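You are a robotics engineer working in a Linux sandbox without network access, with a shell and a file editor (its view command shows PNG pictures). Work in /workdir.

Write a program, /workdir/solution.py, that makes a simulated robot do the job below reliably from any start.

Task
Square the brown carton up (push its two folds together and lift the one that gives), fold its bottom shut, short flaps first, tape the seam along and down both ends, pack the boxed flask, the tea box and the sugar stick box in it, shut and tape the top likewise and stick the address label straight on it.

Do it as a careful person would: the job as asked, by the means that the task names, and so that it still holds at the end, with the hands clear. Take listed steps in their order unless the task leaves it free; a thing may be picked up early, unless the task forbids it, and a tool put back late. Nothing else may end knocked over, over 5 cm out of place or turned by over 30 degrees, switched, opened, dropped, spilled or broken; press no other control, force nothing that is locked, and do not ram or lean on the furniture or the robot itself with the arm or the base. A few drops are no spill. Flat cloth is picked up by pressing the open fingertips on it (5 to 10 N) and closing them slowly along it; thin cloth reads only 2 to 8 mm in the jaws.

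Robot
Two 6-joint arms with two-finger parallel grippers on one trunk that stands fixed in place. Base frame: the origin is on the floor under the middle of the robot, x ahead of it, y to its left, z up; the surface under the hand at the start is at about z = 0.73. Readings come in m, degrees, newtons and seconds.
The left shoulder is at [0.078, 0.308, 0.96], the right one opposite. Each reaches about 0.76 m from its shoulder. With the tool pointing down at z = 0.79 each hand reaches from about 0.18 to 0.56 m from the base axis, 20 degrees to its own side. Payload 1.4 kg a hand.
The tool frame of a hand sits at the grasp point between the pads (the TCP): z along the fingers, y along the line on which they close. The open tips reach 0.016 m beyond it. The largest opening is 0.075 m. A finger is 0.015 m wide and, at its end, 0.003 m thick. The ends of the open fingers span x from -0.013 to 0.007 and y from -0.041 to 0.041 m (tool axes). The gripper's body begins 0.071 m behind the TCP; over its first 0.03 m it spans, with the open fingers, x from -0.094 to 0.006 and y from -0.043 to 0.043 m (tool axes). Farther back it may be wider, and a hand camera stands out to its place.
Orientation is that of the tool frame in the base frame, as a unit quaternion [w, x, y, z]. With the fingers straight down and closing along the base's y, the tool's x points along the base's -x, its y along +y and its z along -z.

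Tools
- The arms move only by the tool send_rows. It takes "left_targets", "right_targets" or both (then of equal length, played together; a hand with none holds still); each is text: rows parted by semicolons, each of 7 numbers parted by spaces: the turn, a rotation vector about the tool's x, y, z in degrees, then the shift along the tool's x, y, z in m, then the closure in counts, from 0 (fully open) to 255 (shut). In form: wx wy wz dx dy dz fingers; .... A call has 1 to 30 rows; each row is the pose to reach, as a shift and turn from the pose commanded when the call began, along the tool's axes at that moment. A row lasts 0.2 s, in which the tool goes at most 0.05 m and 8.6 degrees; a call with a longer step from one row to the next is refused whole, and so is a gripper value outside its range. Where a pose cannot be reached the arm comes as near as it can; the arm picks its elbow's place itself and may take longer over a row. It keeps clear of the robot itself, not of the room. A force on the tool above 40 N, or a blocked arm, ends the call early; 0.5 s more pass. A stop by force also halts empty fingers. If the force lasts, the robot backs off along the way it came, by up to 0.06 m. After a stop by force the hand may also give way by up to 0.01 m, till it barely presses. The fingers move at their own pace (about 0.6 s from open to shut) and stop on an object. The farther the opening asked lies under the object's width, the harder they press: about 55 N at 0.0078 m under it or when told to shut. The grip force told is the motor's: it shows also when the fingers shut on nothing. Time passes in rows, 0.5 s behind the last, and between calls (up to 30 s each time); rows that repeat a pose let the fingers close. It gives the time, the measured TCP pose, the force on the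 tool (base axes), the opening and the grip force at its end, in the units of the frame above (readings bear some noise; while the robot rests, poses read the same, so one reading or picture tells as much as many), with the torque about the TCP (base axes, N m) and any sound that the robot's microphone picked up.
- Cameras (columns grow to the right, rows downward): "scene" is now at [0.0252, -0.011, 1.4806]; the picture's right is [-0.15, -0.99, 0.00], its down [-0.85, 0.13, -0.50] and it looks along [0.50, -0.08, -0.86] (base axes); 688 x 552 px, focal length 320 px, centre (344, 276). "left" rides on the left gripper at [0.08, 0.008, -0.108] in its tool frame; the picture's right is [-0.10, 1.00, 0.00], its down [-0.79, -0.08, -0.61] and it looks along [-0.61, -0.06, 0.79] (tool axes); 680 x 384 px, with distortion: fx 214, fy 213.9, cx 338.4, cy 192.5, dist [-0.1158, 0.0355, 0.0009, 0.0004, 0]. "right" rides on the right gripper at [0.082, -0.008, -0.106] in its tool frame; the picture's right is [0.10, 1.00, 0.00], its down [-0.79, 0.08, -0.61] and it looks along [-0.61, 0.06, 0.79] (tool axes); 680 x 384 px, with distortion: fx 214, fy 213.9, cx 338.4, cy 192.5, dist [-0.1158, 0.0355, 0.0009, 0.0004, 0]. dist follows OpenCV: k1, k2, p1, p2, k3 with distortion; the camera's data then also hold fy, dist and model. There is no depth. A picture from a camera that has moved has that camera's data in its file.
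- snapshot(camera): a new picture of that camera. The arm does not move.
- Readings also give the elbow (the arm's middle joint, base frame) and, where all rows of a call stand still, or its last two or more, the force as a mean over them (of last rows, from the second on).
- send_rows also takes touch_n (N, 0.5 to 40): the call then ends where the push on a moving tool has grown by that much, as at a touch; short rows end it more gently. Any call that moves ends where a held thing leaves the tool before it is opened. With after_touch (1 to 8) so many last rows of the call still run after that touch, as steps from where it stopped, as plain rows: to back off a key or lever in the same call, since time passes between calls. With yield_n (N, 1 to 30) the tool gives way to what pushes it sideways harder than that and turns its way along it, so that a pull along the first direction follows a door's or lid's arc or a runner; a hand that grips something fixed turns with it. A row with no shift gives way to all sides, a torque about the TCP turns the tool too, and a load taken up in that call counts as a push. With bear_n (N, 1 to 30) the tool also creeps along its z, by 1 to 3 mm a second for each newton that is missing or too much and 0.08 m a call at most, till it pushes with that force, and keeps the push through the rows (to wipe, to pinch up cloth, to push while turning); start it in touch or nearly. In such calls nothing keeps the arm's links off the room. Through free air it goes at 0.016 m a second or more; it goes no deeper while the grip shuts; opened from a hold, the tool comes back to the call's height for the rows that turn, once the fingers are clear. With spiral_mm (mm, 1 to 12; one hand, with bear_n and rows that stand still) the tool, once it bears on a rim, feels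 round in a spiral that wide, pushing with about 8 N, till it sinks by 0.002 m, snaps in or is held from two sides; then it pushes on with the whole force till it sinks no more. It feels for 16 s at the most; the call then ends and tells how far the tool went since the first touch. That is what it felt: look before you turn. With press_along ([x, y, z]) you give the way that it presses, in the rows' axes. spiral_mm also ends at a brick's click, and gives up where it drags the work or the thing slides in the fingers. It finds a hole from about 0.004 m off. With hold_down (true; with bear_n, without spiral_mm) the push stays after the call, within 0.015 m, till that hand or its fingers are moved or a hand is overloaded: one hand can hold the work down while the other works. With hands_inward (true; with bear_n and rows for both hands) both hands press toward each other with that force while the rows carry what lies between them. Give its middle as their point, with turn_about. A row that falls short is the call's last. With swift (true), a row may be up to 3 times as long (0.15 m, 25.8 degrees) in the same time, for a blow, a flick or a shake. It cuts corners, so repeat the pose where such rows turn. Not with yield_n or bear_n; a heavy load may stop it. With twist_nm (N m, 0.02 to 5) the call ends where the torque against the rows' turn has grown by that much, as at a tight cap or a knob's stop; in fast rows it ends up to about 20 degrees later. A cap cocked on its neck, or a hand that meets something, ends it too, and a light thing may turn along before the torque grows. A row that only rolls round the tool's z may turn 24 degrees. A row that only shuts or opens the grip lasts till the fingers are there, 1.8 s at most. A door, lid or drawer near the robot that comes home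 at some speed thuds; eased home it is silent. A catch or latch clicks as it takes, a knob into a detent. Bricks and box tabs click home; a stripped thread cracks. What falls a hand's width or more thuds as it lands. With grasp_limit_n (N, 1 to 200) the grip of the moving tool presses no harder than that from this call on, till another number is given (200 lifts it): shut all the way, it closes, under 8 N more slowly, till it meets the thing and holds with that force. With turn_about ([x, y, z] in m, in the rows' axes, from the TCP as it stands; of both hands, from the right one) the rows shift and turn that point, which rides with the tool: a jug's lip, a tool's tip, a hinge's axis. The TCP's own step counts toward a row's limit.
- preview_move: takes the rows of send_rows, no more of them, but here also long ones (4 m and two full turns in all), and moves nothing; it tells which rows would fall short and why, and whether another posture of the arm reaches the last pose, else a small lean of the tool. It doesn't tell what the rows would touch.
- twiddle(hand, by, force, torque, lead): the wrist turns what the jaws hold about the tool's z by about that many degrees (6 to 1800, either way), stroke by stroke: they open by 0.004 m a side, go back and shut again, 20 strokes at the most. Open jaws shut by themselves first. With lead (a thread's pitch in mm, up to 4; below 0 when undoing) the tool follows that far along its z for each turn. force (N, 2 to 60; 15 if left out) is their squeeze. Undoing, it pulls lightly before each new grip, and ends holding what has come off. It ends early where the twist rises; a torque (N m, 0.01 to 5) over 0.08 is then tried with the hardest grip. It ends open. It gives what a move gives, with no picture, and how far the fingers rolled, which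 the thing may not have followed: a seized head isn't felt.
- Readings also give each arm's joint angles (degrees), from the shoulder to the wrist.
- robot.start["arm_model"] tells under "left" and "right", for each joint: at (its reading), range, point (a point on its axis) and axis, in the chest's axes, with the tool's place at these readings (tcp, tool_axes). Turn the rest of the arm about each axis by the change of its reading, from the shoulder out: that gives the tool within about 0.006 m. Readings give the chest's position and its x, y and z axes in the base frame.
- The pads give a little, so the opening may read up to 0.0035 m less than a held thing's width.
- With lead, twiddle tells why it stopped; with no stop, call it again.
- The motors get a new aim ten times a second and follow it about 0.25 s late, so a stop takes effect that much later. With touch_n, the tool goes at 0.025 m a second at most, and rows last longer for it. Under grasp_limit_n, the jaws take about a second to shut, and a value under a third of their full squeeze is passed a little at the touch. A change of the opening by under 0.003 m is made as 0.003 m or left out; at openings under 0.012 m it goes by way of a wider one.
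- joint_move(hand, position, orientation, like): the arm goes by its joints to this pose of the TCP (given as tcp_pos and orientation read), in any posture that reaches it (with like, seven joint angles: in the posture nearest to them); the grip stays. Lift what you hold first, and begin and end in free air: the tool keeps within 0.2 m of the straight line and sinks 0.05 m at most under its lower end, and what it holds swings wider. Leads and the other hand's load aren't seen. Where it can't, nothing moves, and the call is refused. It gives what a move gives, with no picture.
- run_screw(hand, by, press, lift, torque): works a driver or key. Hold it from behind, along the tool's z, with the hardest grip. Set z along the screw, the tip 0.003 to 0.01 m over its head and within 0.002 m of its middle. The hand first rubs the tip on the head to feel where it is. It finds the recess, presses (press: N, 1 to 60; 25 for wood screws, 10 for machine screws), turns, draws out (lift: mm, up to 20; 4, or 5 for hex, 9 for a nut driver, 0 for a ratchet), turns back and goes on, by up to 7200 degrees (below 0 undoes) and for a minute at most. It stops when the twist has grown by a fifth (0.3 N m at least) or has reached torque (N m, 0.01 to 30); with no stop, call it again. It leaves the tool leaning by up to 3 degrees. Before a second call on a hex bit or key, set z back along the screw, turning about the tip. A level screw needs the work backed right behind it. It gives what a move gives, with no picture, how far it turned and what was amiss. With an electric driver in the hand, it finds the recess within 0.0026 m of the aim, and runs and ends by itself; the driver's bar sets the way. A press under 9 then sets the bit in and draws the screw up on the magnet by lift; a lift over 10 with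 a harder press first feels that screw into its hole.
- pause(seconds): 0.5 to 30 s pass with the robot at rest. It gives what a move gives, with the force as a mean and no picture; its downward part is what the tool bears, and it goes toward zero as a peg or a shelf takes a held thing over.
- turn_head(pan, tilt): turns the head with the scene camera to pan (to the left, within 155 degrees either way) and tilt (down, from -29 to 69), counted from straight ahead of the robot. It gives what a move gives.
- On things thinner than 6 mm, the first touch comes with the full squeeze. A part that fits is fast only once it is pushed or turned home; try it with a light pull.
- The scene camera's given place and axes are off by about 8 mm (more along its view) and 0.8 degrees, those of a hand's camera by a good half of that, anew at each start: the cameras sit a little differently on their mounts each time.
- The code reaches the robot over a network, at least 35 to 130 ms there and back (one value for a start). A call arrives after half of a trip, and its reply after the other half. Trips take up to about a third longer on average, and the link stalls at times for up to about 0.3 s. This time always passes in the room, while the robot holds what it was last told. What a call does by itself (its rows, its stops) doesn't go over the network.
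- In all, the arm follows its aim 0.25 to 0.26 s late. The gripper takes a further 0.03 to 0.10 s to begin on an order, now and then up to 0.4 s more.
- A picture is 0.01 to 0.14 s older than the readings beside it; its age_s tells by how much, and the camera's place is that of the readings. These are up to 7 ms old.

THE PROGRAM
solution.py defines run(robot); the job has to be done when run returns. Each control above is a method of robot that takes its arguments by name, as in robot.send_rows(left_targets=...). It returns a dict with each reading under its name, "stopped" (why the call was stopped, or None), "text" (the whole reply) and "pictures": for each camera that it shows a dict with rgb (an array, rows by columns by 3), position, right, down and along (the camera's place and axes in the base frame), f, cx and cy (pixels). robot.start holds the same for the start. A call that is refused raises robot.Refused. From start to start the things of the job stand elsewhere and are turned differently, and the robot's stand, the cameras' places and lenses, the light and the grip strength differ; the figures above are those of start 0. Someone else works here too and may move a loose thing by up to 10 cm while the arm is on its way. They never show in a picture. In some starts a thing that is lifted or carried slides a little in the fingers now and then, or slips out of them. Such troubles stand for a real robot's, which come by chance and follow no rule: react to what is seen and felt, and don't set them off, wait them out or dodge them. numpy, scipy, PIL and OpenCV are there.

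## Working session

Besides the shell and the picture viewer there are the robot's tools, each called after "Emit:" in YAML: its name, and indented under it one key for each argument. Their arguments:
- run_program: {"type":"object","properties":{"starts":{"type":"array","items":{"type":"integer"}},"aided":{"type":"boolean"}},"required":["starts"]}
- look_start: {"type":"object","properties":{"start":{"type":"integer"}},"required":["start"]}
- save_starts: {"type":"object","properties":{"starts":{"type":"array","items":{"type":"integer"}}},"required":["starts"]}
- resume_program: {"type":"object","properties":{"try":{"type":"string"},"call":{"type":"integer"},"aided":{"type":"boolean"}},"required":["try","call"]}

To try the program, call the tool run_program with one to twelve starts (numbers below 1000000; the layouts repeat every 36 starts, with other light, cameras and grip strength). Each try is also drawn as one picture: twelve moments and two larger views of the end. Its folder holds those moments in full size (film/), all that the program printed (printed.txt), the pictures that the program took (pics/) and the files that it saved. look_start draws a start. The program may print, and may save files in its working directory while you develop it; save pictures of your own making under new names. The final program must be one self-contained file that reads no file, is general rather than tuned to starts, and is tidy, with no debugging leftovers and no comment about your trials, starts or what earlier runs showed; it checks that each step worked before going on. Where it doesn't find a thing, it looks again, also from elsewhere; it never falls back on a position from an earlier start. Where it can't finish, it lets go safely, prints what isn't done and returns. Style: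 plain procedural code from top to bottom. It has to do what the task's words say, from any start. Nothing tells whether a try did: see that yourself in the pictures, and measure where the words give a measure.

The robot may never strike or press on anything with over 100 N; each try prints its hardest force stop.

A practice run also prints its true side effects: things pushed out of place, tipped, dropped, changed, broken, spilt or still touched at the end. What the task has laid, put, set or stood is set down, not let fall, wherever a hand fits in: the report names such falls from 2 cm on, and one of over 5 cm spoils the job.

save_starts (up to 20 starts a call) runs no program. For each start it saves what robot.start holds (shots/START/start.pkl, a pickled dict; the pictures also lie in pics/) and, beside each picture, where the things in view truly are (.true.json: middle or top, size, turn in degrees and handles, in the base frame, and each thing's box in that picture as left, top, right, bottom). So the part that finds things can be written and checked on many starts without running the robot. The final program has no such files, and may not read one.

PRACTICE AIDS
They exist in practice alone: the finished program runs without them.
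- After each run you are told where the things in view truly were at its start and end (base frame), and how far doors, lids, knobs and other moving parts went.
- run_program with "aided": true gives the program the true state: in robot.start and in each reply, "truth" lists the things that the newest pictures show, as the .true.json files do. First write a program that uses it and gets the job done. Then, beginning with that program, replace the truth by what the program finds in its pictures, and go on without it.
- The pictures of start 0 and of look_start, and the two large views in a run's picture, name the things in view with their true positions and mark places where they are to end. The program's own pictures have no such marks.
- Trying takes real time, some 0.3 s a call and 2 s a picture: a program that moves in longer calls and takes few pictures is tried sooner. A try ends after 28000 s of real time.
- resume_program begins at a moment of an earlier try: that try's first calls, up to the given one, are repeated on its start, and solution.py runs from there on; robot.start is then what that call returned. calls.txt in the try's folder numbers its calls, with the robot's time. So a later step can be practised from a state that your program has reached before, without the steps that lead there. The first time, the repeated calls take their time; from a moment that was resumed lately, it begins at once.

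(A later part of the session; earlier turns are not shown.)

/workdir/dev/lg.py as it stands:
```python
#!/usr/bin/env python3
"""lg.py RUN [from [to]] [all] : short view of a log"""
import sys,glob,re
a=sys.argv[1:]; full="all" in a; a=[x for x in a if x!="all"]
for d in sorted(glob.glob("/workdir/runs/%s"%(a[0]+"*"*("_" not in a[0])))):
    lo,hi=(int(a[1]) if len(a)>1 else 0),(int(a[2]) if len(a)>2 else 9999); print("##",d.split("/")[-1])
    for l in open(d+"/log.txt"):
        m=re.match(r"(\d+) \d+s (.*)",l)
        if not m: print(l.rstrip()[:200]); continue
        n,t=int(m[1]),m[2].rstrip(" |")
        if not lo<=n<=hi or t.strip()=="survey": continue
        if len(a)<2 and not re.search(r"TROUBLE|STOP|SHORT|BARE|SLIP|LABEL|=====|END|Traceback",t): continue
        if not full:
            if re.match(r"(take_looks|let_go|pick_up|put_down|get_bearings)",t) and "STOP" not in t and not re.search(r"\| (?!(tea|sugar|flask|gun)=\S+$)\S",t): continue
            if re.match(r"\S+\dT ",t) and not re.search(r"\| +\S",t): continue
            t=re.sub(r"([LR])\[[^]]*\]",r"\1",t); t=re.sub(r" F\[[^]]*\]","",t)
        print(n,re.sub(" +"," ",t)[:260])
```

```bash
cd /workdir; cat src/4_erect.py src/8_plan.py src/9_run.py
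```

```text
# ---------------------------------------------------------------- squaring and turning the carton

# The flat carton gives only to a push right at the level of its creases. Each hand gets an edge of a fingertip to that
# level by standing its other finger on the table.
SPAN = 0.41
LEFT_EDGE = np.array([0, -0.003, 0.016])
RIGHT_EDGE = np.array([0, 0.0128, 0.016])
FOR_TURNING = {"left": (0.16, 0.008, -50), "right": (-0.08, 0.013, 0)}
FOR_SLIDING = {"right": (0, 0.012, 0)}
SKID = {"lying": (0.018, -0.01, 0), "on end": (-0.014, 0, 0)}  # how far a carton slides, ahead and to the left, as it comes to stand


def at_left_fold(flat, out=0.0, rise=0.0, push=0.0, down=0.0):
    centre, yaw = flat[:2]
    v, R = heading(yaw + 90), tool(yaw - 68, 50, -90)
    edge = centre + (SPAN / 2 + out) * v + (0.0037 + rise) * Z
    return way(edge - R @ LEFT_EDGE, R, 0, -push * v - down * Z, edge)


def at_right_fold(flat, span, tilt, push=0.0, down=0.0, rise=0.0):
    """The finger's edge `span` from the left fold, on a line tilted up from the table, pushing toward that fold."""
    centre, yaw = flat[:2]
    v, R = heading(yaw + 90), tool(yaw + 68, 67, 90)
    edge = centre + (SPAN / 2 - span * cos(tilt)) * v + (0.01 + span * sin(tilt) + rise) * Z
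    return way(edge - R @ RIGHT_EDGE, R, 0.019, push * (cos(tilt) * v - sin(tilt) * Z) - down * Z, edge)


def opened_to(flat, angle):
    """The side of the right hand's shut fingers leads the lifted fold to where the walls stand at this angle."""
    centre, yaw = flat[:2]
    v, lean = heading(yaw + 90), np.interp(angle, (60, 105, 125), (5, 33, 40))
    across, up = 0.237 + 0.167 * cos(angle), 0.167 * sin(angle)
    slope = np.interp(angle, (90, 120), (np.degrees(np.arctan2(up, across)), 85))
    R = turn(Z, yaw) @ turn(X, -lean) @ turn(Y, -np.interp(lean, (20, 40), (8, 22))) @ tool(0, 90)
    point = centre + (SPAN / 2 - across) * v + (0.008 + up) * Z
    return way(point - R @ [0, 0.007, 0.006], R, 0, 3 * (cos(slope) * v - sin(slope) * Z), point)


def tube_of(flat):
    return flat[0] + 0.1 * heading(flat[1] + 90), flat[1]


def turning_ease(places, things):
    return min(ease(hand, [dragging(place, spot, rise) for place in places for rise in (0, 0.06)], things) for hand, spot in FOR_TURNING.items())


def squaring_ease(flat, things):
    flat = (flat[0] + 0.018 * heading(flat[1] + 90), flat[1])
    return min(ease("left", [at_left_fold(flat, 0, 0, 6, 5), at_left_fold(flat, 0.07, 0.06), at_left_fold(flat, 0.14, 0.18)], things),
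               ease("right", [at_right_fold(flat, SPAN + 0.035, 0), at_right_fold(flat, SPAN, 20, 18), opened_to(flat, 105), opened_to(flat, 145)], things))


def pop_open(flat):
    """Pushes the two folds together and lifts the right one till the walls part.
    Returns where the carton then lies, and how far out the left hand stands."""
    yaw, v = flat[1], heading(flat[1] + 90)
    flat, clear_of = (flat[0] + 0.018 * v, yaw), SPAN + 0.035
    travel("left", at_left_fold(flat, 0, 0.06))
    travel("right", at_right_fold(flat, clear_of, 0, rise=0.06))
    confirm_carton()
    follow({"left": [at_left_fold(flat, 0, 0.015)], "right": [at_right_fold(flat, clear_of, 0, rise=0.015)]}, speed=0.1, grasp_limit_n=200)
    trim(*HANDS)
    follow({"left": [at_left_fold(flat), at_left_fold(flat, down=5)],
            "right": [at_right_fold(flat, clear_of, 0), at_right_fold(flat, clear_of, 0, down=2.5)]}, speed=0.04)
    rise = lag("right")[2]
    move("right", at_right_fold(flat, SPAN, 0, 1, 0.5, rise), at_right_fold(flat, SPAN, 0, 8, 1, rise), speed=0.04)
    fold = point_of("right", RIGHT_EDGE) + SPAN * v
    out = (point_of("left", LEFT_EDGE) - fold) @ v
    check(-0.015 < out < 0.025, "the fingers aren't at the folds")
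    flat = (flat[0] + ((fold - flat[0]) @ v - SPAN / 2) * v, yaw)
    follow({"left": [at_left_fold(flat, out, 0, 3, 5)] * 4, "right": [at_right_fold(flat, SPAN, tilt, 9, -0.5) for tilt in (2, 8, 14, 20)]}, speed=0.1)
    for push in range(11, 28, 2):
        follow({"left": [at_left_fold(flat, out, 0, 0.4 * push, 4)] * 6, "right": [at_right_fold(flat, SPAN, 20, push, -0.5)] * 6}, speed=0.08)
        if np.linalg.norm(point_of("right", RIGHT_EDGE) - fold) < SPAN - 0.02:
            return flat, out
    follow({"left": [at_left_fold(flat, out, 0, 2, 4)] * 3, "right": [at_right_fold(flat, SPAN, tilt, 7) for tilt in (20, 10, 0)]}, speed=0.1)
    raise Trouble("the folds don't give")


def over_fold(flat, out, first):
    """Leads the lifted fold on from the angle `first` to well past square, so that it springs back to about square."""
    angles = np.linspace(first, 102, 6)
    follow({"left": [at_left_fold(flat, out, 0, 2, 3)] * 6, "right": [opened_to(flat, angle) for angle in angles]}, speed=0.06)
    move("left", at_left_fold(flat, out + 0.003), at_left_fold(flat, 0.07, 0.06), at_left_fold(flat, 0.14, 0.18))
    THINGS.pop("flat", None)
    note_carton("lying", (flat[0] + 0.085 * heading(flat[1] + 90), flat[1]))
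    move("right", *[opened_to(flat, angle) for angle in (*range(115, 146, 10), 145, *range(140, 80, -10))], speed=0.06)
    p, R = pose("right")
    move("right", way(p - 0.05 * heading(flat[1] + 90) + 0.05 * Z, R), speed=0.08)
    rest(*HANDS)
    recognise_carton()


def slide_flat(goal, spots):
    flat = THINGS["flat"]
    if apart(flat, goal) > 0.014:
        drag(flat, goal, spots, 5)
        THINGS["flat"] = (*goal, flat[2])
        rest(*HANDS)
        survey("flat")


def place_flat():
    """Slides the flat carton to where it is squared, if need be by way of a place where both hands reach it to turn it."""
    (centre, yaw), roomy = PLAN["square"], PLAN["turn"][0]
    for _ in range(3):
        flat = THINGS["flat"]
        if abs(flat[1] - yaw) > 5:
            goals = [(spot, yaw) for spot in (centre, roomy) if turning_ease((flat, (spot, yaw)), obstacles("flat")) > -0.1]
            slide_flat(*((goals[0], FOR_TURNING) if goals else ((roomy, flat[1]), FOR_SLIDING)))
    for _ in range(3):
        slide_flat((centre, THINGS["flat"][1]), FOR_SLIDING)


def square_carton():
    if STATE["form"] == "lying":
        (centre, yaw), angle = find_carton(), max(80 + STATE["shear"], 5)
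        flat = (centre - 0.0815 * heading(yaw + 90), yaw)
        travel("left", at_left_fold(flat, 0.008, 0.04))
        travel("right", opened_to((flat[0] - 0.03 * heading(yaw + 90) + 0.03 * Z, yaw), angle))
        move("left", at_left_fold(flat, 0.008), at_left_fold(flat, 0.008, down=3), speed=0.05)
        move("right", opened_to((flat[0] - 0.03 * heading(yaw + 90), yaw), angle), speed=0.06)
        over_fold(flat, 0.003, angle)
        return
    prepare("flat")
    place_flat()
    over_fold(*pop_open(THINGS["flat"]), 60)


def foot_of(form, start, goal, part):
    """A lying carton's far lower edge, when that has slid this part of the way to where the carton is to stand."""
    depth, _, high = LYING[form]
    foot = goal[0] - turn(Z, goal[1]) @ (SKID[form] + (high / 2 - 0.002) * X)
    return blend((on_table(*start[0][:2]) + depth / 2 * heading(start[1]), start[1]), (foot, goal[1]), part)


def trail(form, start, goal):
    """Footprints of the lower part of the carton while it is stood up."""
    stages = [(*foot_of(form, start, goal, part), behind, ahead) for part, behind, ahead in ((0.15, 0.11, 0.05), (0.45, 0.08, 0.07), (0.8, 0.05, 0.1))]
    return [(foot + (ahead - behind) / 2 * heading(yaw), yaw, (ahead + behind, LYING[form][1], 0.075)) for foot, yaw, behind, ahead in stages]


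def standing_up(form, start, goal, swing, k, pitch, flap, part, rise=0.0, back=0.0, width=0.0):
    """The right hand on the upper near flap of a lying carton, which is tipped by `k` about its far lower edge while that
    edge slides `part` of the way. The hand is pitched by `pitch` and swung by `swing`, the flap raised by `flap`."""
    (depth, _, high), (foot, yaw) = LYING[form], foot_of(form, start, goal, part)
    hinge = (depth - FLAP) * (sin(k) * Z - cos(k) * X) + (high - 0.004) * (cos(k) * Z + sin(k) * X)
    p = foot + rise * Z + turn(Z, yaw) @ (hinge + 0.07 * (sin(flap) * Z - cos(flap) * X) + back * (sin(pitch) * Z - cos(pitch) * X))
    return way(p, turn(Z, yaw) @ turn(Y, pitch) @ tool(swing, 0, -90), width, 0.5 * Z * (k > 0))


def standing_ease(form, start, goal, things, first=0):
    """How well the right hand can stand the carton up, and its best swing for that."""
    stages = ((0, 34, 0, 0, 0, 0.045, 0.05), (0, 34, 0, 0), (42, 42, 42, 0.4), (64, 64, 64, 1, 0.008), (78, 66, 66, 1), (90, 54, 88, 1, 0.02, 0.035, WIDE))[first:]
    return max((ease("right", [standing_up(form, start, goal, swing, *stage) for stage in stages], things) - abs(swing - 20) / 300, swing)
               for swing in (0, 10, 20, 35, 50, 62))


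def stand_up(goal):
    """Pinches the upper near flap and stands the carton on its far end. `goal` has the yaw of the way it tips."""
    form, start = STATE["form"], find_carton()
    swing = standing_ease(form, start, goal, obstacles("carton"))[1]

    def at(*stage):
        return standing_up(form, start, goal, swing, *stage)

    travel("right", at(0, 34, 0, 0, 0, 0.045, 0.05))
    confirm_carton()
    move("right", at(0, 34, 0, 0, 0, 0, 0.05), *[at(0, 34, 5, 0, 0, 0, 0.014)] * 3, at(22, 34, 27, 0, 0, 0, 0.014), speed=0.1, grasp_limit_n=15)
    move("right", at(22, 34, 30, 0))
    check(opening("right") > 0.0015, "the flap isn't in the jaws")
    move("right", at(34, 34, 34, 0.1, 0.004), at(42, 42, 42, 0.4, 0.012), at(55, 55, 55, 0.8, 0.012), at(64, 64, 64, 1, 0.008), speed=0.12, spin=30)
    move("right", at(66, 66, 66, 1, -0.002), at(78, 66, 66, 1, -0.002), speed=0.06, spin=25)
    note_carton(*(("bottom up", goal) if form == "lying" else ("upright", (goal[0], goal[1] + 90))))
    move("right", *[at(78, 66, 72, 1, 0, 0, 0.02)] * 2, at(84, 64, 84, 1, 0, 0, 0.03), at(90, 62, 92, 1, 0, 0, 0.04),
         at(90, 62, 86, 1, 0, 0, WIDE), at(90, 54, 88, 1, 0.02, 0.035, WIDE), speed=0.06)
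    rest("right")
    recognise_carton()


def stand_bottom_up():
    prepare()
    stand_up(PLAN["shut bottom up"])


HIGH_HOLD = ((0, 0.045, 0.035), (0, 0, 0.035, 3))
LOW_HOLD = ((0, 0.028, 0.005), (0, 0, 0, 5))
TIPPING = ((10, 0, 0.005, 5), (25, 0, 0.005, 5), (45, 0, 0.005, 5), (60, 0, 0.025, 5), (90, 0, 0.062, 5))


def pivot(start, goal, k):
    """The spot under the pinch at the near end of the bottom-up carton, and the way to its far end, toward which it is tipped by `k`."""
    first, last = on_table(*start[0][:2]) + 0.1 * heading(start[1] + 90), goal[0] + 0.04 * heading(goal[1])
    return first + (last - first) * min(k / 70, 1), np.interp(k, (25, 70), (start[1] - 90, goal[1]))


def swept(start, goal):
    """Footprints of the lower part of the carton on its way."""
    stages = [(*pivot(start, goal, k), ahead) for k, ahead in ((15, 0.204), (30, 0.176), (50, 0.14), (70, 0.13))]
    return [(near + (ahead - 0.03) / 2 * heading(yaw), yaw, (ahead + 0.03, 0.177, 0.08)) for near, yaw, ahead in stages]


def tumbling(hand, start, goal, k, out=0.0, rise=0.0, push=0.0):
    """A hand's outer finger on a long wall at that pinch."""
    side, (near, yaw) = SIDE[hand], pivot(start, goal, k)
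    outward = side * heading(yaw + 90)
    R = turn(Z, yaw) @ turn(Y, np.interp(k, (0, 90), (22, 84) if side > 0 else (44, 76)) - 90) @ turn(X, -side * 42) @ tool(0, 90)
    tip = near + (0.2235 * sin(k) + 0.128 * cos(k) + rise) * Z + (0.0885 + out) * outward
    return way(tip - R @ [-0.003, side * WIDE / 2, 0.016], R, WIDE, -push * outward + 0.4 * Z * (k > 0), tip)


def tumbling_ease(start, goal, stages, things):
    return min(ease(hand, [tumbling(hand, start, goal, *stage) for stage in stages], things) for hand in HANDS)


def lay_on_end():
    """Lifts the near end of the bottom-up carton between both hands till it hangs, and sets it down on its far end.
    Where the hands have no room for that, they first slide it by a higher hold."""
    prepare()
    start, roomy, goal = find_carton(), PLAN["lift"], PLAN["on end"]

    def at(*stage, place=None):
        return lambda hand: tumbling(hand, place or start, goal, *stage)

    for hand in HANDS:
        travel(hand, at(*HIGH_HOLD[0])(hand))
    confirm_carton()
    if apart(start, roomy) > 0.01:
        both(at(0, 0.015, 0.035), at(*HIGH_HOLD[1]), at(*HIGH_HOLD[1], place=blend(start, roomy, 0.5)),
             *[at(0, out, 0.035, push, place=roomy) for out, push in ((0, 3), (0, 0), (0.04, 0))], speed=0.05)
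        note_carton("bottom up", roomy, SHUT)
        start = find_carton()
    both(at(*LOW_HOLD[0]), at(0, 0.015), speed=0.12, grasp_limit_n=200)
    trim(*HANDS)
    both(at(*LOW_HOLD[1]), speed=0.06)
    both(*[at(*stage) for stage in TIPPING], speed=0.08, spin=30)
    STATE["last"] = STATE["robot"].pause(seconds=1.5)
    both(at(90, 0, -0.006, 5), speed=0.05)
    untrim(*HANDS)
    both(at(90), at(90, 0.02), at(90, 0.05, 0.03), speed=0.1)
    note_carton("on end", goal)
    rest(*HANDS)
    recognise_carton()


def stand_upright():
    prepare()
    stand_up((PLAN["pack"][0], PLAN["pack"][1] - 90))


# ---------------------------------------------------------------- where the work is done

def clear(thing, things, overhang):
    """How well a footprint keeps off the things and on the table, on the scale of `ease`."""
    corners = posed([block(0, thing[2])], *thing[0][:2], thing[1])[0]
    near, left = STATE["edges"]
    return min(corners[:, 0].min() - near + overhang, left - corners[:, 1].max() + overhang, *[gap(thing, other) for other in things]) / 0.02


def choose(stage, x, y, yaw, turns, *ratings, span=0.12):
    """Plans a stage at the place near a nominal one whose worst rating is best. A place chosen before is preferred."""
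    steps = np.arange(-span, span + 0.001, 0.02)
    options = [(np.hypot(dx, dy) / 0.4 + abs(more) / 100, (on_table(x + dx, y + dy), yaw + more)) for dx in steps for dy in steps for more in turns]
    if stage in PLAN:
        options.append((np.hypot(*(PLAN[stage][0][:2] - (x, y))) / 0.4 - 0.3, PLAN[stage]))
    score = -np.inf
    for cost, place in sorted(options, key=lambda option: option[0]):
        value = 0.8
        for rating in ratings:
            if value - cost > score:
                value = min(value, rating(place))
        if value - cost > score:
            PLAN[stage], score = place, value - cost
            STATE.setdefault("scores", {})[stage] = value
    return PLAN[stage]


def squaring_zone(flat):
    return flat[0] + 0.055 * heading(flat[1] + 90), flat[1], (0.273, SPAN + 0.11, 0.18)


def make_plan():
    """Chooses the places, given the things that stay where they are. Returns the footprints that the boxes have to keep off."""
    fixed, zones = obstacles(*BOXES, "flat", "carton", "gun"), []
    centre, yaw, _ = STATE["gun place"]
    back = choose("gun back", *centre[:2], yaw, (0, -9, 9, -17, 17), lambda place: gun_grasp(place, place, fixed)[0] + 0.4, span=0.02)
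    choose("gun", 0.42, -0.5, 65, (0, -10, 10, -20), lambda place: clear((*place, (0.2, 0.1, 0.06)), fixed, 0.015),
           lambda place: grasp_ease("right", FOR_TAPING, place, fixed), lambda place: gun_grasp(back, place, fixed)[0] + 0.4)
    near = fixed + [(*PLAN["gun"], (0.307, 0.125, 0.058))]

    def stands(place, overhang=0.07):
        return clear(carton_at("upright", place), fixed, overhang)

    for form in ("upright",) if "bottom taped" in DONE else ("upright", "bottom up"):
        shut = choose("shut " + form, 0.455, -0.15, 5, (0, -7, 7), stands, lambda place: folding_ease(on_rim(form, place), near))
        tape = choose("tape " + form, 0.46, -0.13, 60, (0, -5, 7, 14), stands, lambda place: stands(blend(shut, place, 0.5)),
                      lambda place: taping_ease(on_rim(form, place), fixed),
                      lambda place: 1 if form == "upright" else tumbling_ease(place, place, HIGH_HOLD, near))
        if form == "bottom up":
            zones += [carton_at(form, blend(shut, tape, part)) for part in (0, 0.5, 1)]
    pack = choose("pack", 0.44, -0.08, 50, (0, -15, 15), lambda place: stands(place, 0.09), lambda place: packing_ease(place, fixed),
                  lambda place: pinching_ease(on_rim("upright", place), near),
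                  lambda place: standing_ease("on end", place, (place[0], place[1] - 90), near, 3)[0])
    tipped = (pack[0], pack[1] - 90)
    zones.append(carton_at("upright", THINGS["carton"] if STATE["form"] == "upright" else pack))
    if STATE["form"] not in ("on end", "upright"):
        centre, yaw = (THINGS["carton"] if "bottom taped" in DONE else PLAN["tape bottom up"])[:2]
        PLAN.pop("lift", None)
        start = choose("lift", *centre[:2], yaw, (0, -7, -14), stands, lambda place: 0.3 + tumbling_ease(place, place, LOW_HOLD, near), span=0.1)
        on_end = choose("on end", 0.43, -0.11, 0, (0, -10, -20), lambda place: clear(carton_at("on end", place), fixed, 0.07),
                        lambda place: 0.4 + min(clear(part, fixed, 0.15) for part in swept(start, place) + trail("on end", place, tipped)),
                        lambda place: tumbling_ease(start, place, TIPPING[1:] + ((90, 0.05, 0.03),), near),
                        lambda place: min(standing_ease("on end", (place[0] + off * X, place[1]), tipped, near)[0] for off in (-0.035, 0.02)))
        zones += [carton_at("bottom up", start), carton_at("on end", on_end), *swept(start, on_end), *trail("on end", on_end, tipped)]
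    if "flat" in THINGS:
        flat, around = THINGS["flat"], obstacles(*BOXES, "flat")

        def turnable(spot, yaw):
            return turning_ease(((spot, flat[1]), (spot, yaw)), around) + 0.3

        centre, yaw = choose("square", *flat[0][:2], flat[1], [0] + [yaw - flat[1] for yaw in (-15, -5, 5, 15, 25)],
                             lambda place: clear(squaring_zone(place), around, 0.08), lambda place: squaring_ease(place, around),
                             lambda place: standing_ease("lying", tube_of(place), PLAN["shut bottom up"], around)[0],
                             lambda place: 1 if abs(place[1] - flat[1]) < 5 else max(turnable(*place), 0.2), span=0.16)
        spot = choose("turn", *centre[:2], yaw, (0,), lambda place: clear((*place, flat[2]), around, 0.16), lambda place: turnable(*place))[0]
        zones += [flat, squaring_zone((centre, yaw)), (centre + (SPAN / 2 + 0.07) * heading(yaw + 90), yaw, (0.2, 0.14, 0.1))]
        if abs(yaw - flat[1]) > 5 and turning_ease((flat, (centre, yaw)), around) < 0:
            zones += [(spot, turned, flat[2]) for turned in (flat[1], yaw)]
    if "top taped" in DONE:
        centre, yaw, _ = THINGS["carton"]
        choose("label", *centre[:2], yaw, (0,), stands, lambda place: labelling_ease(place, fixed), span=0.16)
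    return zones


def parked(name, things, zones):
    """How well a box keeps out of the way and lies ready for packing."""
    others = [thing for other, thing in things.items() if other not in (name, "flat", "carton")]
    room_left = min(clear(things[name], zones + others, 0.025), 1)
    return room_left if room_left < 0 else min(room_left, packing_yaw(name, {**dict(enumerate(others)), name: things[name], "carton": zones_carton(zones)})[0])


def zones_carton(zones):
    return carton_at("upright", THINGS["carton"] if STATE["form"] == "upright" else PLAN["pack"])


def shifting_grasp(name, goal, things):
    """The best hand, grasp and pair of yaws to take a box from where it lies to a goal."""
    others = [thing for other, thing in things.items() if other != name]
    options = []
    for hand in HANDS:
        for pitch, ahead in ((70, 0), (85, 0), (55, 0), (45, -0.03), (40, -0.04)):
            grasp = box_grasp(name, pitch, ahead)
            ends = [max((grasp_ease(hand, grasp, (place[0], yaw), others), yaw) for yaw in (wrap(place[1]), wrap(place[1] + 180)))
                    for place in (things[name], goal)]
            options.append((min(ends[0][0], ends[1][0]), hand, grasp, ends[0][1], ends[1][1]))
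            if options[-1][0] > 0.6:
                return options[-1]
    return max(options, key=lambda option: option[0])


def parking_moves(zones):
    """A few moves after which all boxes that lie on the table are well parked."""
    names = [name for name in BOXES if name in THINGS]
    near, left = STATE["edges"]
    chance, best, score = np.random.default_rng(0), [], min([parked(name, THINGS, zones) for name in names] + [1])
    for _ in range(60):
        if score > 0.25 - 0.15 * len(best):
            break
        things, moves, worst = dict(THINGS), [], 1
        for name in chance.permutation(names):
            if parked(name, things, zones) < 0.3 or chance.random() < 0.2:
                spots = [(on_table(*chance.uniform((near + 0.04, 0.05), (0.6, min(left - 0.03, 0.42)))), chance.uniform(-100, 20), things[name][2]) for _ in range(80)]
                goal = max(spots, key=lambda spot: parked(name, {**things, name: spot}, zones) - apart(spot, things[name]))
                rating, *shift = shifting_grasp(name, goal, things)
                things[name], worst = goal, min(worst, rating + 0.3)
                moves.append((goal, *shift))
        value = min(worst, *[parked(name, things, zones) for name in names]) - 0.15 * len(moves)
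        if value > score:
            best, score = moves, value
    STATE.setdefault("scores", {})["park"] = score
    return best


def prepare(*needed):
    """Looks at the table, plans the places and moves boxes that are in the way."""
    if "carton" in THINGS:
        find_carton()
    survey(*needed, *[name for name in BOXES if name not in DONE])
    for name in BOXES:
        if name in THINGS and STATE["form"] == "upright" and gap((THINGS[name][0], 0, (0, 0)), THINGS["carton"]) < 0:
            del THINGS[name]
            DONE.add(name)
    moves = parking_moves(make_plan())
    for goal, hand, grasp, yaw, goal_yaw in moves:
        rest(*[other for other in HANDS if other != hand])
        pick_up(hand, grasp, yaw)
        put_down(hand, (goal[0], goal_yaw))
    if moves:
        rest(*HANDS)
        survey(*[name for name in needed if name not in DONE])


# ---------------------------------------------------------------- the job

STEPS = [("find the things", get_bearings, lambda: "bearings" in DONE),
         ("square the carton", square_carton, lambda: STATE["form"] != "flat" and (STATE["form"] != "lying" or STATE["shear"] > -22)),
         ("stand it bottom up", stand_bottom_up, lambda: STATE["form"] not in ("flat", "lying")),
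         ("shut and tape the bottom", lambda: shut_and_tape("bottom"), lambda: "bottom taped" in DONE),
         ("lay it on its end", lay_on_end, lambda: STATE["form"] in ("on end", "upright")),
         ("stand it upright", stand_upright, lambda: STATE["form"] == "upright"),
         ("pack the flask", lambda: pack("flask"), lambda: "flask" in DONE),
         ("pack the tea", lambda: pack("tea"), lambda: "tea" in DONE),
         ("pack the sugar", lambda: pack("sugar"), lambda: "sugar" in DONE),
         ("shut and tape the top", lambda: shut_and_tape("top"), lambda: "top taped" in DONE),
         ("put the gun back", return_gun, lambda: "gun back" in DONE),
         ("stick the label on", stick_label, lambda: "label" in DONE)]
ATTEMPTS = 6


def begin(robot):
    for record in (STATE, THINGS, PLAN, DONE):
        record.clear()
    STATE.update({"robot": robot, "last": robot.start, "table colour": {}, "mount": {camera: np.zeros(6) for camera in ("scene", *HANDS)},
                  "form": "flat", "folds": OPEN, "bent": np.zeros(4), "sealed": False, "strips": 0})
    THINGS.update(unseen=(on_table(0.6, -0.2), 0, (0.8, 1.4, 0.08)), leaflet=(on_table(0.7, -0.2), 0, (0.2, 0.8, 0.27)))
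    for hand in HANDS:
        ARMS[hand] = {"offset": np.zeros(6), "shift": np.zeros(3), "trim": np.zeros(6), "held": [], "aim": read_pose(hand), "adrift": False}
        ARMS[hand].update(way=way(*read_pose(hand), WIDE), home=joints(hand))


def stand_back():
    """Frees both hands and takes them aside."""
    for action in (let_go, rest, let_go, rest):
        for hand in HANDS:
            try:
                if not at_rest(hand):
                    action(hand)
            except (Trouble, STATE["robot"].Refused) as trouble:
                print("Drawing the %s hand back: %s." % (hand, trouble))


def run(robot):
    begin(robot)
    attempts, upset = {name: 0 for name, _, _ in STEPS}, False
    while True:
        to_do = [(name, step) for name, step, done in STEPS if not done()]
        if not to_do:
            print("The carton is packed, taped and labelled.")
            return
        name, step = to_do[0]
        if attempts[name] == ATTEMPTS:
            print("Not done: %s." % ", ".join(name for name, _ in to_do))
            return
        try:
            if upset and "bearings" in DONE:
                recognise_carton()
            else:
                step()
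                attempts[name] += 1
            upset = False
        except (Trouble, robot.Refused) as trouble:
            print("Trying to %s: %s." % (name, trouble))
            attempts[name] += 1
            upset = True
            stand_back()
```

```bash
cd /workdir; python3 dev/lg.py 111_start13 | cut -c1-220; python3 dev/lg.py 111_start35 | cut -c1-220 | head -20;  python3 dev/lg.py 111_start33 | cut -c1-220 | head -20
```

```text
## 111_start13
0 ===== 0 find the things real 0s
30 ===== 1 square the carton real 42s
94 SHORT pop_open:1292 left row 2 (row 2: the arm would meet the robot's body; short by 0.01 m and 0.0 degrees)
95 SHORT pop_open:1294 left row 1 (row 1: the arm would meet the robot's body; short by 0.006 m and 0.0 degrees)
96 SHORT pop_open:1294 left row 1 (row 1: the arm would meet the robot's body; short by 0.008 m and 1.0 degrees)
97 TROUBLE pop_open:1300 the fingers aren't at the folds
104 ===== 1 square the carton real 177s
137 ===== 1 square the carton real 249s
138 TROUBLE command:214 the left arm doesn't reach
139 square_carton:1350T |L e[4,0,-1] r0 o74.9 | STOP the left arm doesn't reach
141 ===== 1 square the carton real 254s
142 TROUBLE command:214 the left arm doesn't reach
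143 square_carton:1350T |L e[4,0,-1] r0 o74.9 | STOP the left arm doesn't reach
145 ===== 1 square the carton real 259s
146 TROUBLE command:214 the left arm doesn't reach
147 square_carton:1350T |L e[4,0,-1] r0 o74.9 | STOP the left arm doesn't reach
149 END real 264s
## 111_start35
0 ===== 0 find the things real 0s
30 ===== 1 square the carton real 43s
96 TROUBLE command:214 the left arm doesn't reach
97 pop_open:1289T |L e[3,1,0] r0 o75.0 | STOP the left arm doesn't reach
99 ===== 1 square the carton real 173s
116 TROUBLE command:214 the left arm doesn't reach
117 pop_open:1289T |L e[3,1,0] r0 o75.0 | STOP the left arm doesn't reach
119 ===== 1 square the carton real 203s
163 ===== 2 stand it bottom up real 295s
175 ===== 3 shut and tape the bottom real 318s
248  SLIP [0,0,-6] -2.8 err[4,4,-2] tilt 89.4 err[2,1,-3] tilt 92.1 true 90
294  BARE 0
296  BARE 2
297 ===== 4 lay it on its end real 620s
313 ===== 6 pack the flask real 655s
342 ===== 7 pack the tea real 713s
362 ===== 8 pack the sugar real 746s
382 ===== 9 shut and tape the top real 784s
440  SLIP [0,0,-5] -1.4 err[2,1,-5] tilt 89.7 err[1,-2,-5] tilt 91.1 true 91
## 111_start33
0 ===== 0 find the things real 0s
30 ===== 1 square the carton real 41s
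96 TROUBLE command:214 the left arm doesn't reach
97 pop_open:1289T |L e[2,0,-1] r0 o74.9 | STOP the left arm doesn't reach
99 ===== 1 square the carton real 155s
116 TROUBLE command:214 the left arm doesn't reach
117 pop_open:1289T |L e[2,0,-1] r0 o74.9 | STOP the left arm doesn't reach
119 ===== 1 square the carton real 182s
154 ===== 2 stand it bottom up real 258s
166 ===== 3 shut and tape the bottom real 282s
239  SLIP [2,0,2] -2.1 err[2,-1,-6] tilt 89.6 err[4,2,-4] tilt 91.7 true 90
287  BARE 0
289  BARE 0
290 ===== 4 lay it on its end real 592s
306 ===== 5 stand it upright real 625s
318 ===== 6 pack the flask real 650s
338 ===== 7 pack the tea real 687s
358 ===== 8 pack the sugar real 719s
378 ===== 9 shut and tape the top real 758s
```

```bash
cd /workdir; python3 dev/lg.py 111_start13 30 149 all | cut -c1-200 | head -130
```

```text
## 111_start13
30  calib right [-0.3,0.2,1.1,-4.4,0.0,3.5] [-14,-3,7] [0,-3,-1,-12,3,2]
30 ===== 1 square the carton real 42s
31  plan gun back=[442,-650]10(0.8) gun=[420,-500]65(0.8) shut upright=[455,-170]5(0.8) tape upright=[480,-170]55(0.8) shut bottom up=[415,-150]5(0.8) tape bottom up=[460,-170]60(0.8) pack=[360,-60]35
32 pick_up:1020T |L[398,-4,824] e[1,1,3] r0 F[-1,2,0] o74.9
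33  find [sugar 0.82 [395,-6] 46 err [0,-1] -0]
34 pick_up:1028 |L[399,-6,806] e[3,0,5] r0 F[-1,0,2] o74.9
35 pick_up:1030 |L[394,-6,762] e[-2,0,1] r0 F[0,0,1] o74.9
36 pick_up:1035 |L[393,-5,759] e[-3,0,-2] r0 F[0,0,0] o44.4
37 pick_up:1041 |L[394,-6,826] e[-2,0,-10] r1 F[-1,0,-2] o44.4 | sugar=[395,-5,814,-134,1]
38  find
38  find
38  find
39 put_down:1051T |L[321,228,834] e[0,0,-2] r1 F[-3,0,-1] o44.4 | sugar=[321,226,823,105,2]
40  find
40  find
40  find
41 put_down:1055 |L[324,227,779] e[2,-1,3] r1 F[1,0,2] o44.4 | sugar=[325,226,769,105,1]
42 put_down:1059 |L[321,229,759] e[0,1,2] r0 F[1,0,3] o44.4 | sugar=[323,228,749,105,1]
43 put_down:1063 |L[320,229,760] e[-2,1,-1] r0 F[0,0,-2] o69.3
44 put_down:1064 |L[320,228,831] e[-1,0,0] r0 F[-1,1,-2] o69.3
45 pick_up:1020T |L[405,120,829] e[1,1,1] r0 F[-3,2,0] o74.9
46  find [tea 0.82 [405,118] 26 err [2,-1] -1]
47 pick_up:1028 |L[407,118,811] e[3,0,3] r0 F[-1,0,2] o74.9
48 pick_up:1030 |L[403,120,767] e[-1,2,-1] r0 F[-2,2,0] o74.9
49 pick_up:1035 |L[404,120,766] e[0,2,-2] r0 F[-3,1,0] o51.1
50 pick_up:1041 |L[401,119,836] e[-3,1,-7] r1 F[-1,1,-1] o51.1 | tea=[399,118,820,26,1]
51  find
51  find
51  find [sugar 0.81 [323,230] -75 err [0,2] -0]
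52 put_down:1051T |L[475,207,844] e[1,-1,1] r1 F[-2,0,0] o51.1 | tea=[472,205,829,14,0]
53  find
53  find
53  find
54 put_down:1055 |L[474,208,786] e[0,0,3] r1 F[0,0,1] o51.1 | tea=[473,206,772,13,0]
55 put_down:1059 |L[472,210,766] e[-3,1,2] r1 F[-2,1,1] o51.1 | tea=[470,208,751,13,0]
56 put_down:1063 |L[472,210,766] e[-3,2,-2] r1 F[0,0,-1] o74.9
57 put_down:1064 |L[473,210,836] e[-2,2,-2] r1 F[-1,1,-1] o74.9
58 pick_up:1020T |L[265,60,839] e[0,2,-1] r1 F[1,-2,0] o74.9
59  find [flask 0.90 [264,53] -85 err [-2,-5] -1]
60 pick_up:1028 |L[266,56,822] e[1,1,2] r0 F[0,0,2] o74.9
61 pick_up:1030 |L[266,52,779] e[1,-3,-1] r0 F[0,0,1] o74.9
62 pick_up:1035 |L[264,52,779] e[0,-3,-1] r0 F[-2,2,0] o53.2
63 pick_up:1041 |L[265,53,852] e[1,-1,-3] r0 F[0,0,-3] o53.2 | flask=[265,59,830,95,0]
64  find
64  find
64  find [tea 0.81 [471,209] 14 err [1,1] 1]
65 put_down:1051T |L[588,223,859] e[1,-4,4] r1 F[-6,-1,-3] o53.2 | flask=[584,225,840,108,1]
66  find
66  find
66  find
67 put_down:1055 |L[589,230,796] e[2,3,1] r0 F[4,0,-2] o53.2 | flask=[585,232,776,108,1]
68 put_down:1059 |L[584,230,775] e[-2,3,-1] r1 F[-2,1,2] o53.2 | flask=[582,233,757,108,1]
69 put_down:1063 |L[584,230,776] e[-2,3,-4] r1 F[-3,-2,-1] o74.9
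70 put_down:1064 |L[585,231,842] e[-2,4,-8] r1 F[0,0,-1] o74.9
71 prepare:2235T |L[203,561,1019] e[3,1,-1] r0 F[1,1,2] o74.9
73 drag:1211T |R[474,-311,810] e[3,-1,2] r0 F[4,0,0] o74.9
74  find
75 through:1204 |R[472,-310,776] e[1,0,3] r0 F[0,0,2] o74.9
76 through:1204 |R[470,-311,759] e[-1,-1,1] r0 F[-1,0,8] o74.9
77 through:1204 |R[344,-198,760] e[8,-1,3] r2 F[3,-2,6] o74.9 | C=[360,-122,732,-90,0]
78 through:1204 |R[334,-201,812] e[-2,-4,-6] r1 F[0,0,-1] o74.9
79 slide_flat:1330T |R[201,-560,1018] e[1,0,-2] r0 F[2,-3,0] o74.9
80  survey [flat 0.92 [358,-208] 1]
81 drag:1211T |L[353,-46,802] e[-2,-1,-2] r1 F[-4,5,0] o74.9
82 drag:1211T |R[357,-287,810] e[1,1,2] r0 F[2,-2,1] o74.9
83  find
84 through:1204 |L[354,-47,771] e[0,-1,3] r1 F[-4,5,2] o74.9 |R[357,-286,777] e[2,1,3] r0 F[0,1,1] o74.9
85 through:1204 |L[355,-46,756] e[0,-1,2] r1 F[1,-1,7] o74.9 |R[355,-288,760] e[-1,-1,1] r0 F[0,1,10] o74.9
86 through:1204 |L[317,-60,756] e[-7,-2,2] r3 F[0,0,5] o74.9 |R[388,-291,759] e[-15,-4,0] r3 F[-8,0,10] o74.9 | C=[345,-132,732,-74,0]
87 through:1204 |L[322,-57,806] e[-1,1,-8] r1 F[0,-1,-2] o74.9 |R[399,-289,811] e[-3,-2,-7] r1 F[0,-1,0] o74.9
88 slide_flat:1330T |L[203,560,1020] e[3,0,0] r0 F[-1,-3,-3] o74.9
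89 slide_flat:1330T |R[200,-560,1018] e[0,0,-2] r0 F[0,4,-3] o74.9
90  survey [flat 0.94 [366,-214] 16]
91 pop_open:1289T |L[297,10,804] e[1,0,0] r0 F[-1,2,2] o0.0
92 pop_open:1290T |R[426,-446,814] e[-1,-1,4] r0 F[3,-1,-1] o18.5
93  find
94 SHORT pop_open:1292 left row 2 (row 2: the arm would meet the robot's body; short by 0.01 m and 0.0 degrees)
94 pop_open:1292 |L[297,9,785] e[1,-1,26] r0 F[0,1,0] o0.0 |R[428,-446,783] e[1,-1,18] r0 F[0,0,2] o18.5
95 SHORT pop_open:1294 left row 1 (row 1: the arm would meet the robot's body; short by 0.006 m and 0.0 degrees)
96 SHORT pop_open:1294 left row 1 (row 1: the arm would meet the robot's body; short by 0.008 m and 1.0 degrees)
96 pop_open:1294 |L[297,9,784] e[1,-1,40] r0 F[1,-1,1] o0.0 |R[426,-445,770] e[0,0,20] r0 F[0,1,1] o18.5
97 pop_open:1297 |L e[1,-1,40] r0 F[0,0,1] o0.0 |R[393,-373,758] e[-23,38,-11] r10 F[0,0,0] o18.9 | C=[343,-86,732,-78,0]
97 TROUBLE pop_open:1300 the fingers aren't at the folds
99 let_go:1083 |L[285,26,881] e[11,-14,32] r7 F[3,-4,-1] o15.0 |R e[-23,38,-11] r10 F[1,-1,1] o18.9
100 let_go:1083 |R[395,-400,828] e[-1,3,-2] r1 F[-4,3,0] o33.9
102 stand_back:2273T |L[202,559,1015] e[2,-1,-5] r0 F[0,-2,-2] o74.9
103 stand_back:2273T |R[200,-559,1019] e[0,1,-1] r1 F[1,-2,1] o74.9
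104  find [flat 0.93 [358,-169] 12]
104 ===== 1 square the carton real 177s
105  survey [flask 0.53 [583,235] -72 err [1,2] 0]
105  plan lift=[500,-170]60(0.8) 0.4s
106 drag:1211T |R[356,-170,809] e[1,0,1] r0 F[0,0,1] o74.9
107  find
108 through:1204 |R[355,-168,774] e[0,2,1] r0 F[-1,0,2] o74.9
109 through:1204 |R[354,-170,760] e[-1,0,2] r0 F[0,1,7] o74.9
110 through:1204 |R[379,-229,760] e[1,-2,2] r1 F[-2,2,6] o74.9 | C=[368,-143,732,-78,0]
111 through:1204 |R[375,-230,812] e[-3,-3,-5] r1 F[1,0,-2] o74.9
112 slide_flat:1330T |R[199,-560,1017] e[-1,0,-3] r0 F[0,0,0] o74.9
113  survey [flat 0.92 [383,-227] 12]
114 drag:1211T |R[383,-228,810] e[2,0,2] r0 F[-2,0,1] o74.9
115  find
116 through:1204 |R[382,-228,774] e[2,0,2] r0 F[1,-1,1] o74.9
117 through:1204 |R[380,-229,760] e[-1,-1,2] r0 F[0,-1,6] o74.9
118 through:1204 |R[372,-206,760] e[4,-3,2] r0 F[5,-3,7] o74.5 | C=[361,-124,732,-78,0]
119 through:1204 |R[366,-206,814] e[-2,-3,-4] r1 F[1,0,-2] o74.9
120 slide_flat:1330T |R[201,-559,1014] e[1,1,-6] r0 F[3,-3,2] o74.9
121  survey [flat 0.93 [376,-208] 12]
122 pop_open:1289T |L[324,21,803] e[0,0,-1] r0 F[2,0,0] o0.0
123 pop_open:1290T |R[416,-445,808] e[-1,-2,-1] r0 F[-4,2,0] o18.5
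124  find
125 pop_open:1292 |L[324,22,758] e[0,1,-1] r0 F[-2,1,2] o0.0 |R[417,-445,767] e[0,-2,2] r0 F[-3,3,2] o18.5
126 pop_open:1294 |L[321,20,744] e[-3,-1,0] r1 F[-1,3,5] o0.0 |R[417,-442,749] e[0,1,-1] r0 F[1,-1,4] o18.5
127 pop_open:1297 |L e[-2,0,0] r1 F[-1,2,6] o0.0 |R[414,-408,749] e[3,1,0] r1 F[3,-9,3] o18.5 | C=[357,-108,732,-78,0]
128 pop_open:1302 |L[321,24,744] e[-2,2,0] r1 F[-2,6,8] o0.0 |R[404,-382,881] e[-1,3,-9] r1 F[6,-10,1] o18.2 | C=[354,-99,768,-79,17] lw=5
129 pop_open:1304 |L[321,23,745] e[-2,2,1] r1 F[-3,8,7] o0.0 |R[403,-378,884] e[-2,7,-6] r2 F[2,-8,2] o18.2 | C=[355,-101,761,-79,14] lw=15
130 pop_open:1304 |L[322,23,745] e[-2,2,1] r1 F[-3,8,7] o0.0 |R[389,-346,891] e[-17,39,1] r9 F[2,-3,1] o18.5 | C=[352,-106,740,-81,4] lw=48
131 over_fold:1314 |L[322,24,745] e[-2,2,1] r1 F[-1,4,5] o0.0 |R[370,-197,917] e[0,-6,7] r2 F[-2,-3,7] o0.0 | C=[351,-109,732,-79,0] lt=18 lw=98
132 over_fold:1315 |L[291,158,923] e[-4,0,-1] r1 F[-1,-2,-2] o0.0 |R e[-1,-6,7] r2 F[-1,-4,6] o0.0
133 over_fold:1318 |R[374,-213,902] e[-4,13,-11] r3 F[0,1,0] o0.0 | C=[311,-116,732,-102,0] lt=6 lw=107
134 over_fold:1320 |R[384,-260,946] e[-1,2,-6] r1 F[2,1,0] o0.0 | lw=89
135 over_fold:1321T |L[204,559,1019] e[4,-1,-1] r0 F[0,-2,-1] o74.9 | C=[315,-114,732,-102,0]
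136 over_fold:1321T |R[202,-559,1015] e[2,1,-5] r0 F[2,-1,1] o74.9
137  find [flat 0.67 [377,-124] 78]
137  carton recognise_carton:893 lying 0.90 [242,-108] 78 sh-52 lying:0.93 lying:0.90 bottom up:0.91
137 ===== 1 square the carton real 249s
138  carton square_carton:1348 lying 0.73 [275,-123] 78 sh-19
138 TROUBLE command:214 the left arm doesn't reach
139 square_carton:1350T |L[204,560,1019] e[4,0,-1] r0 F[0,0,-1] o74.9 | STOP the left arm doesn't reach
141  find
```

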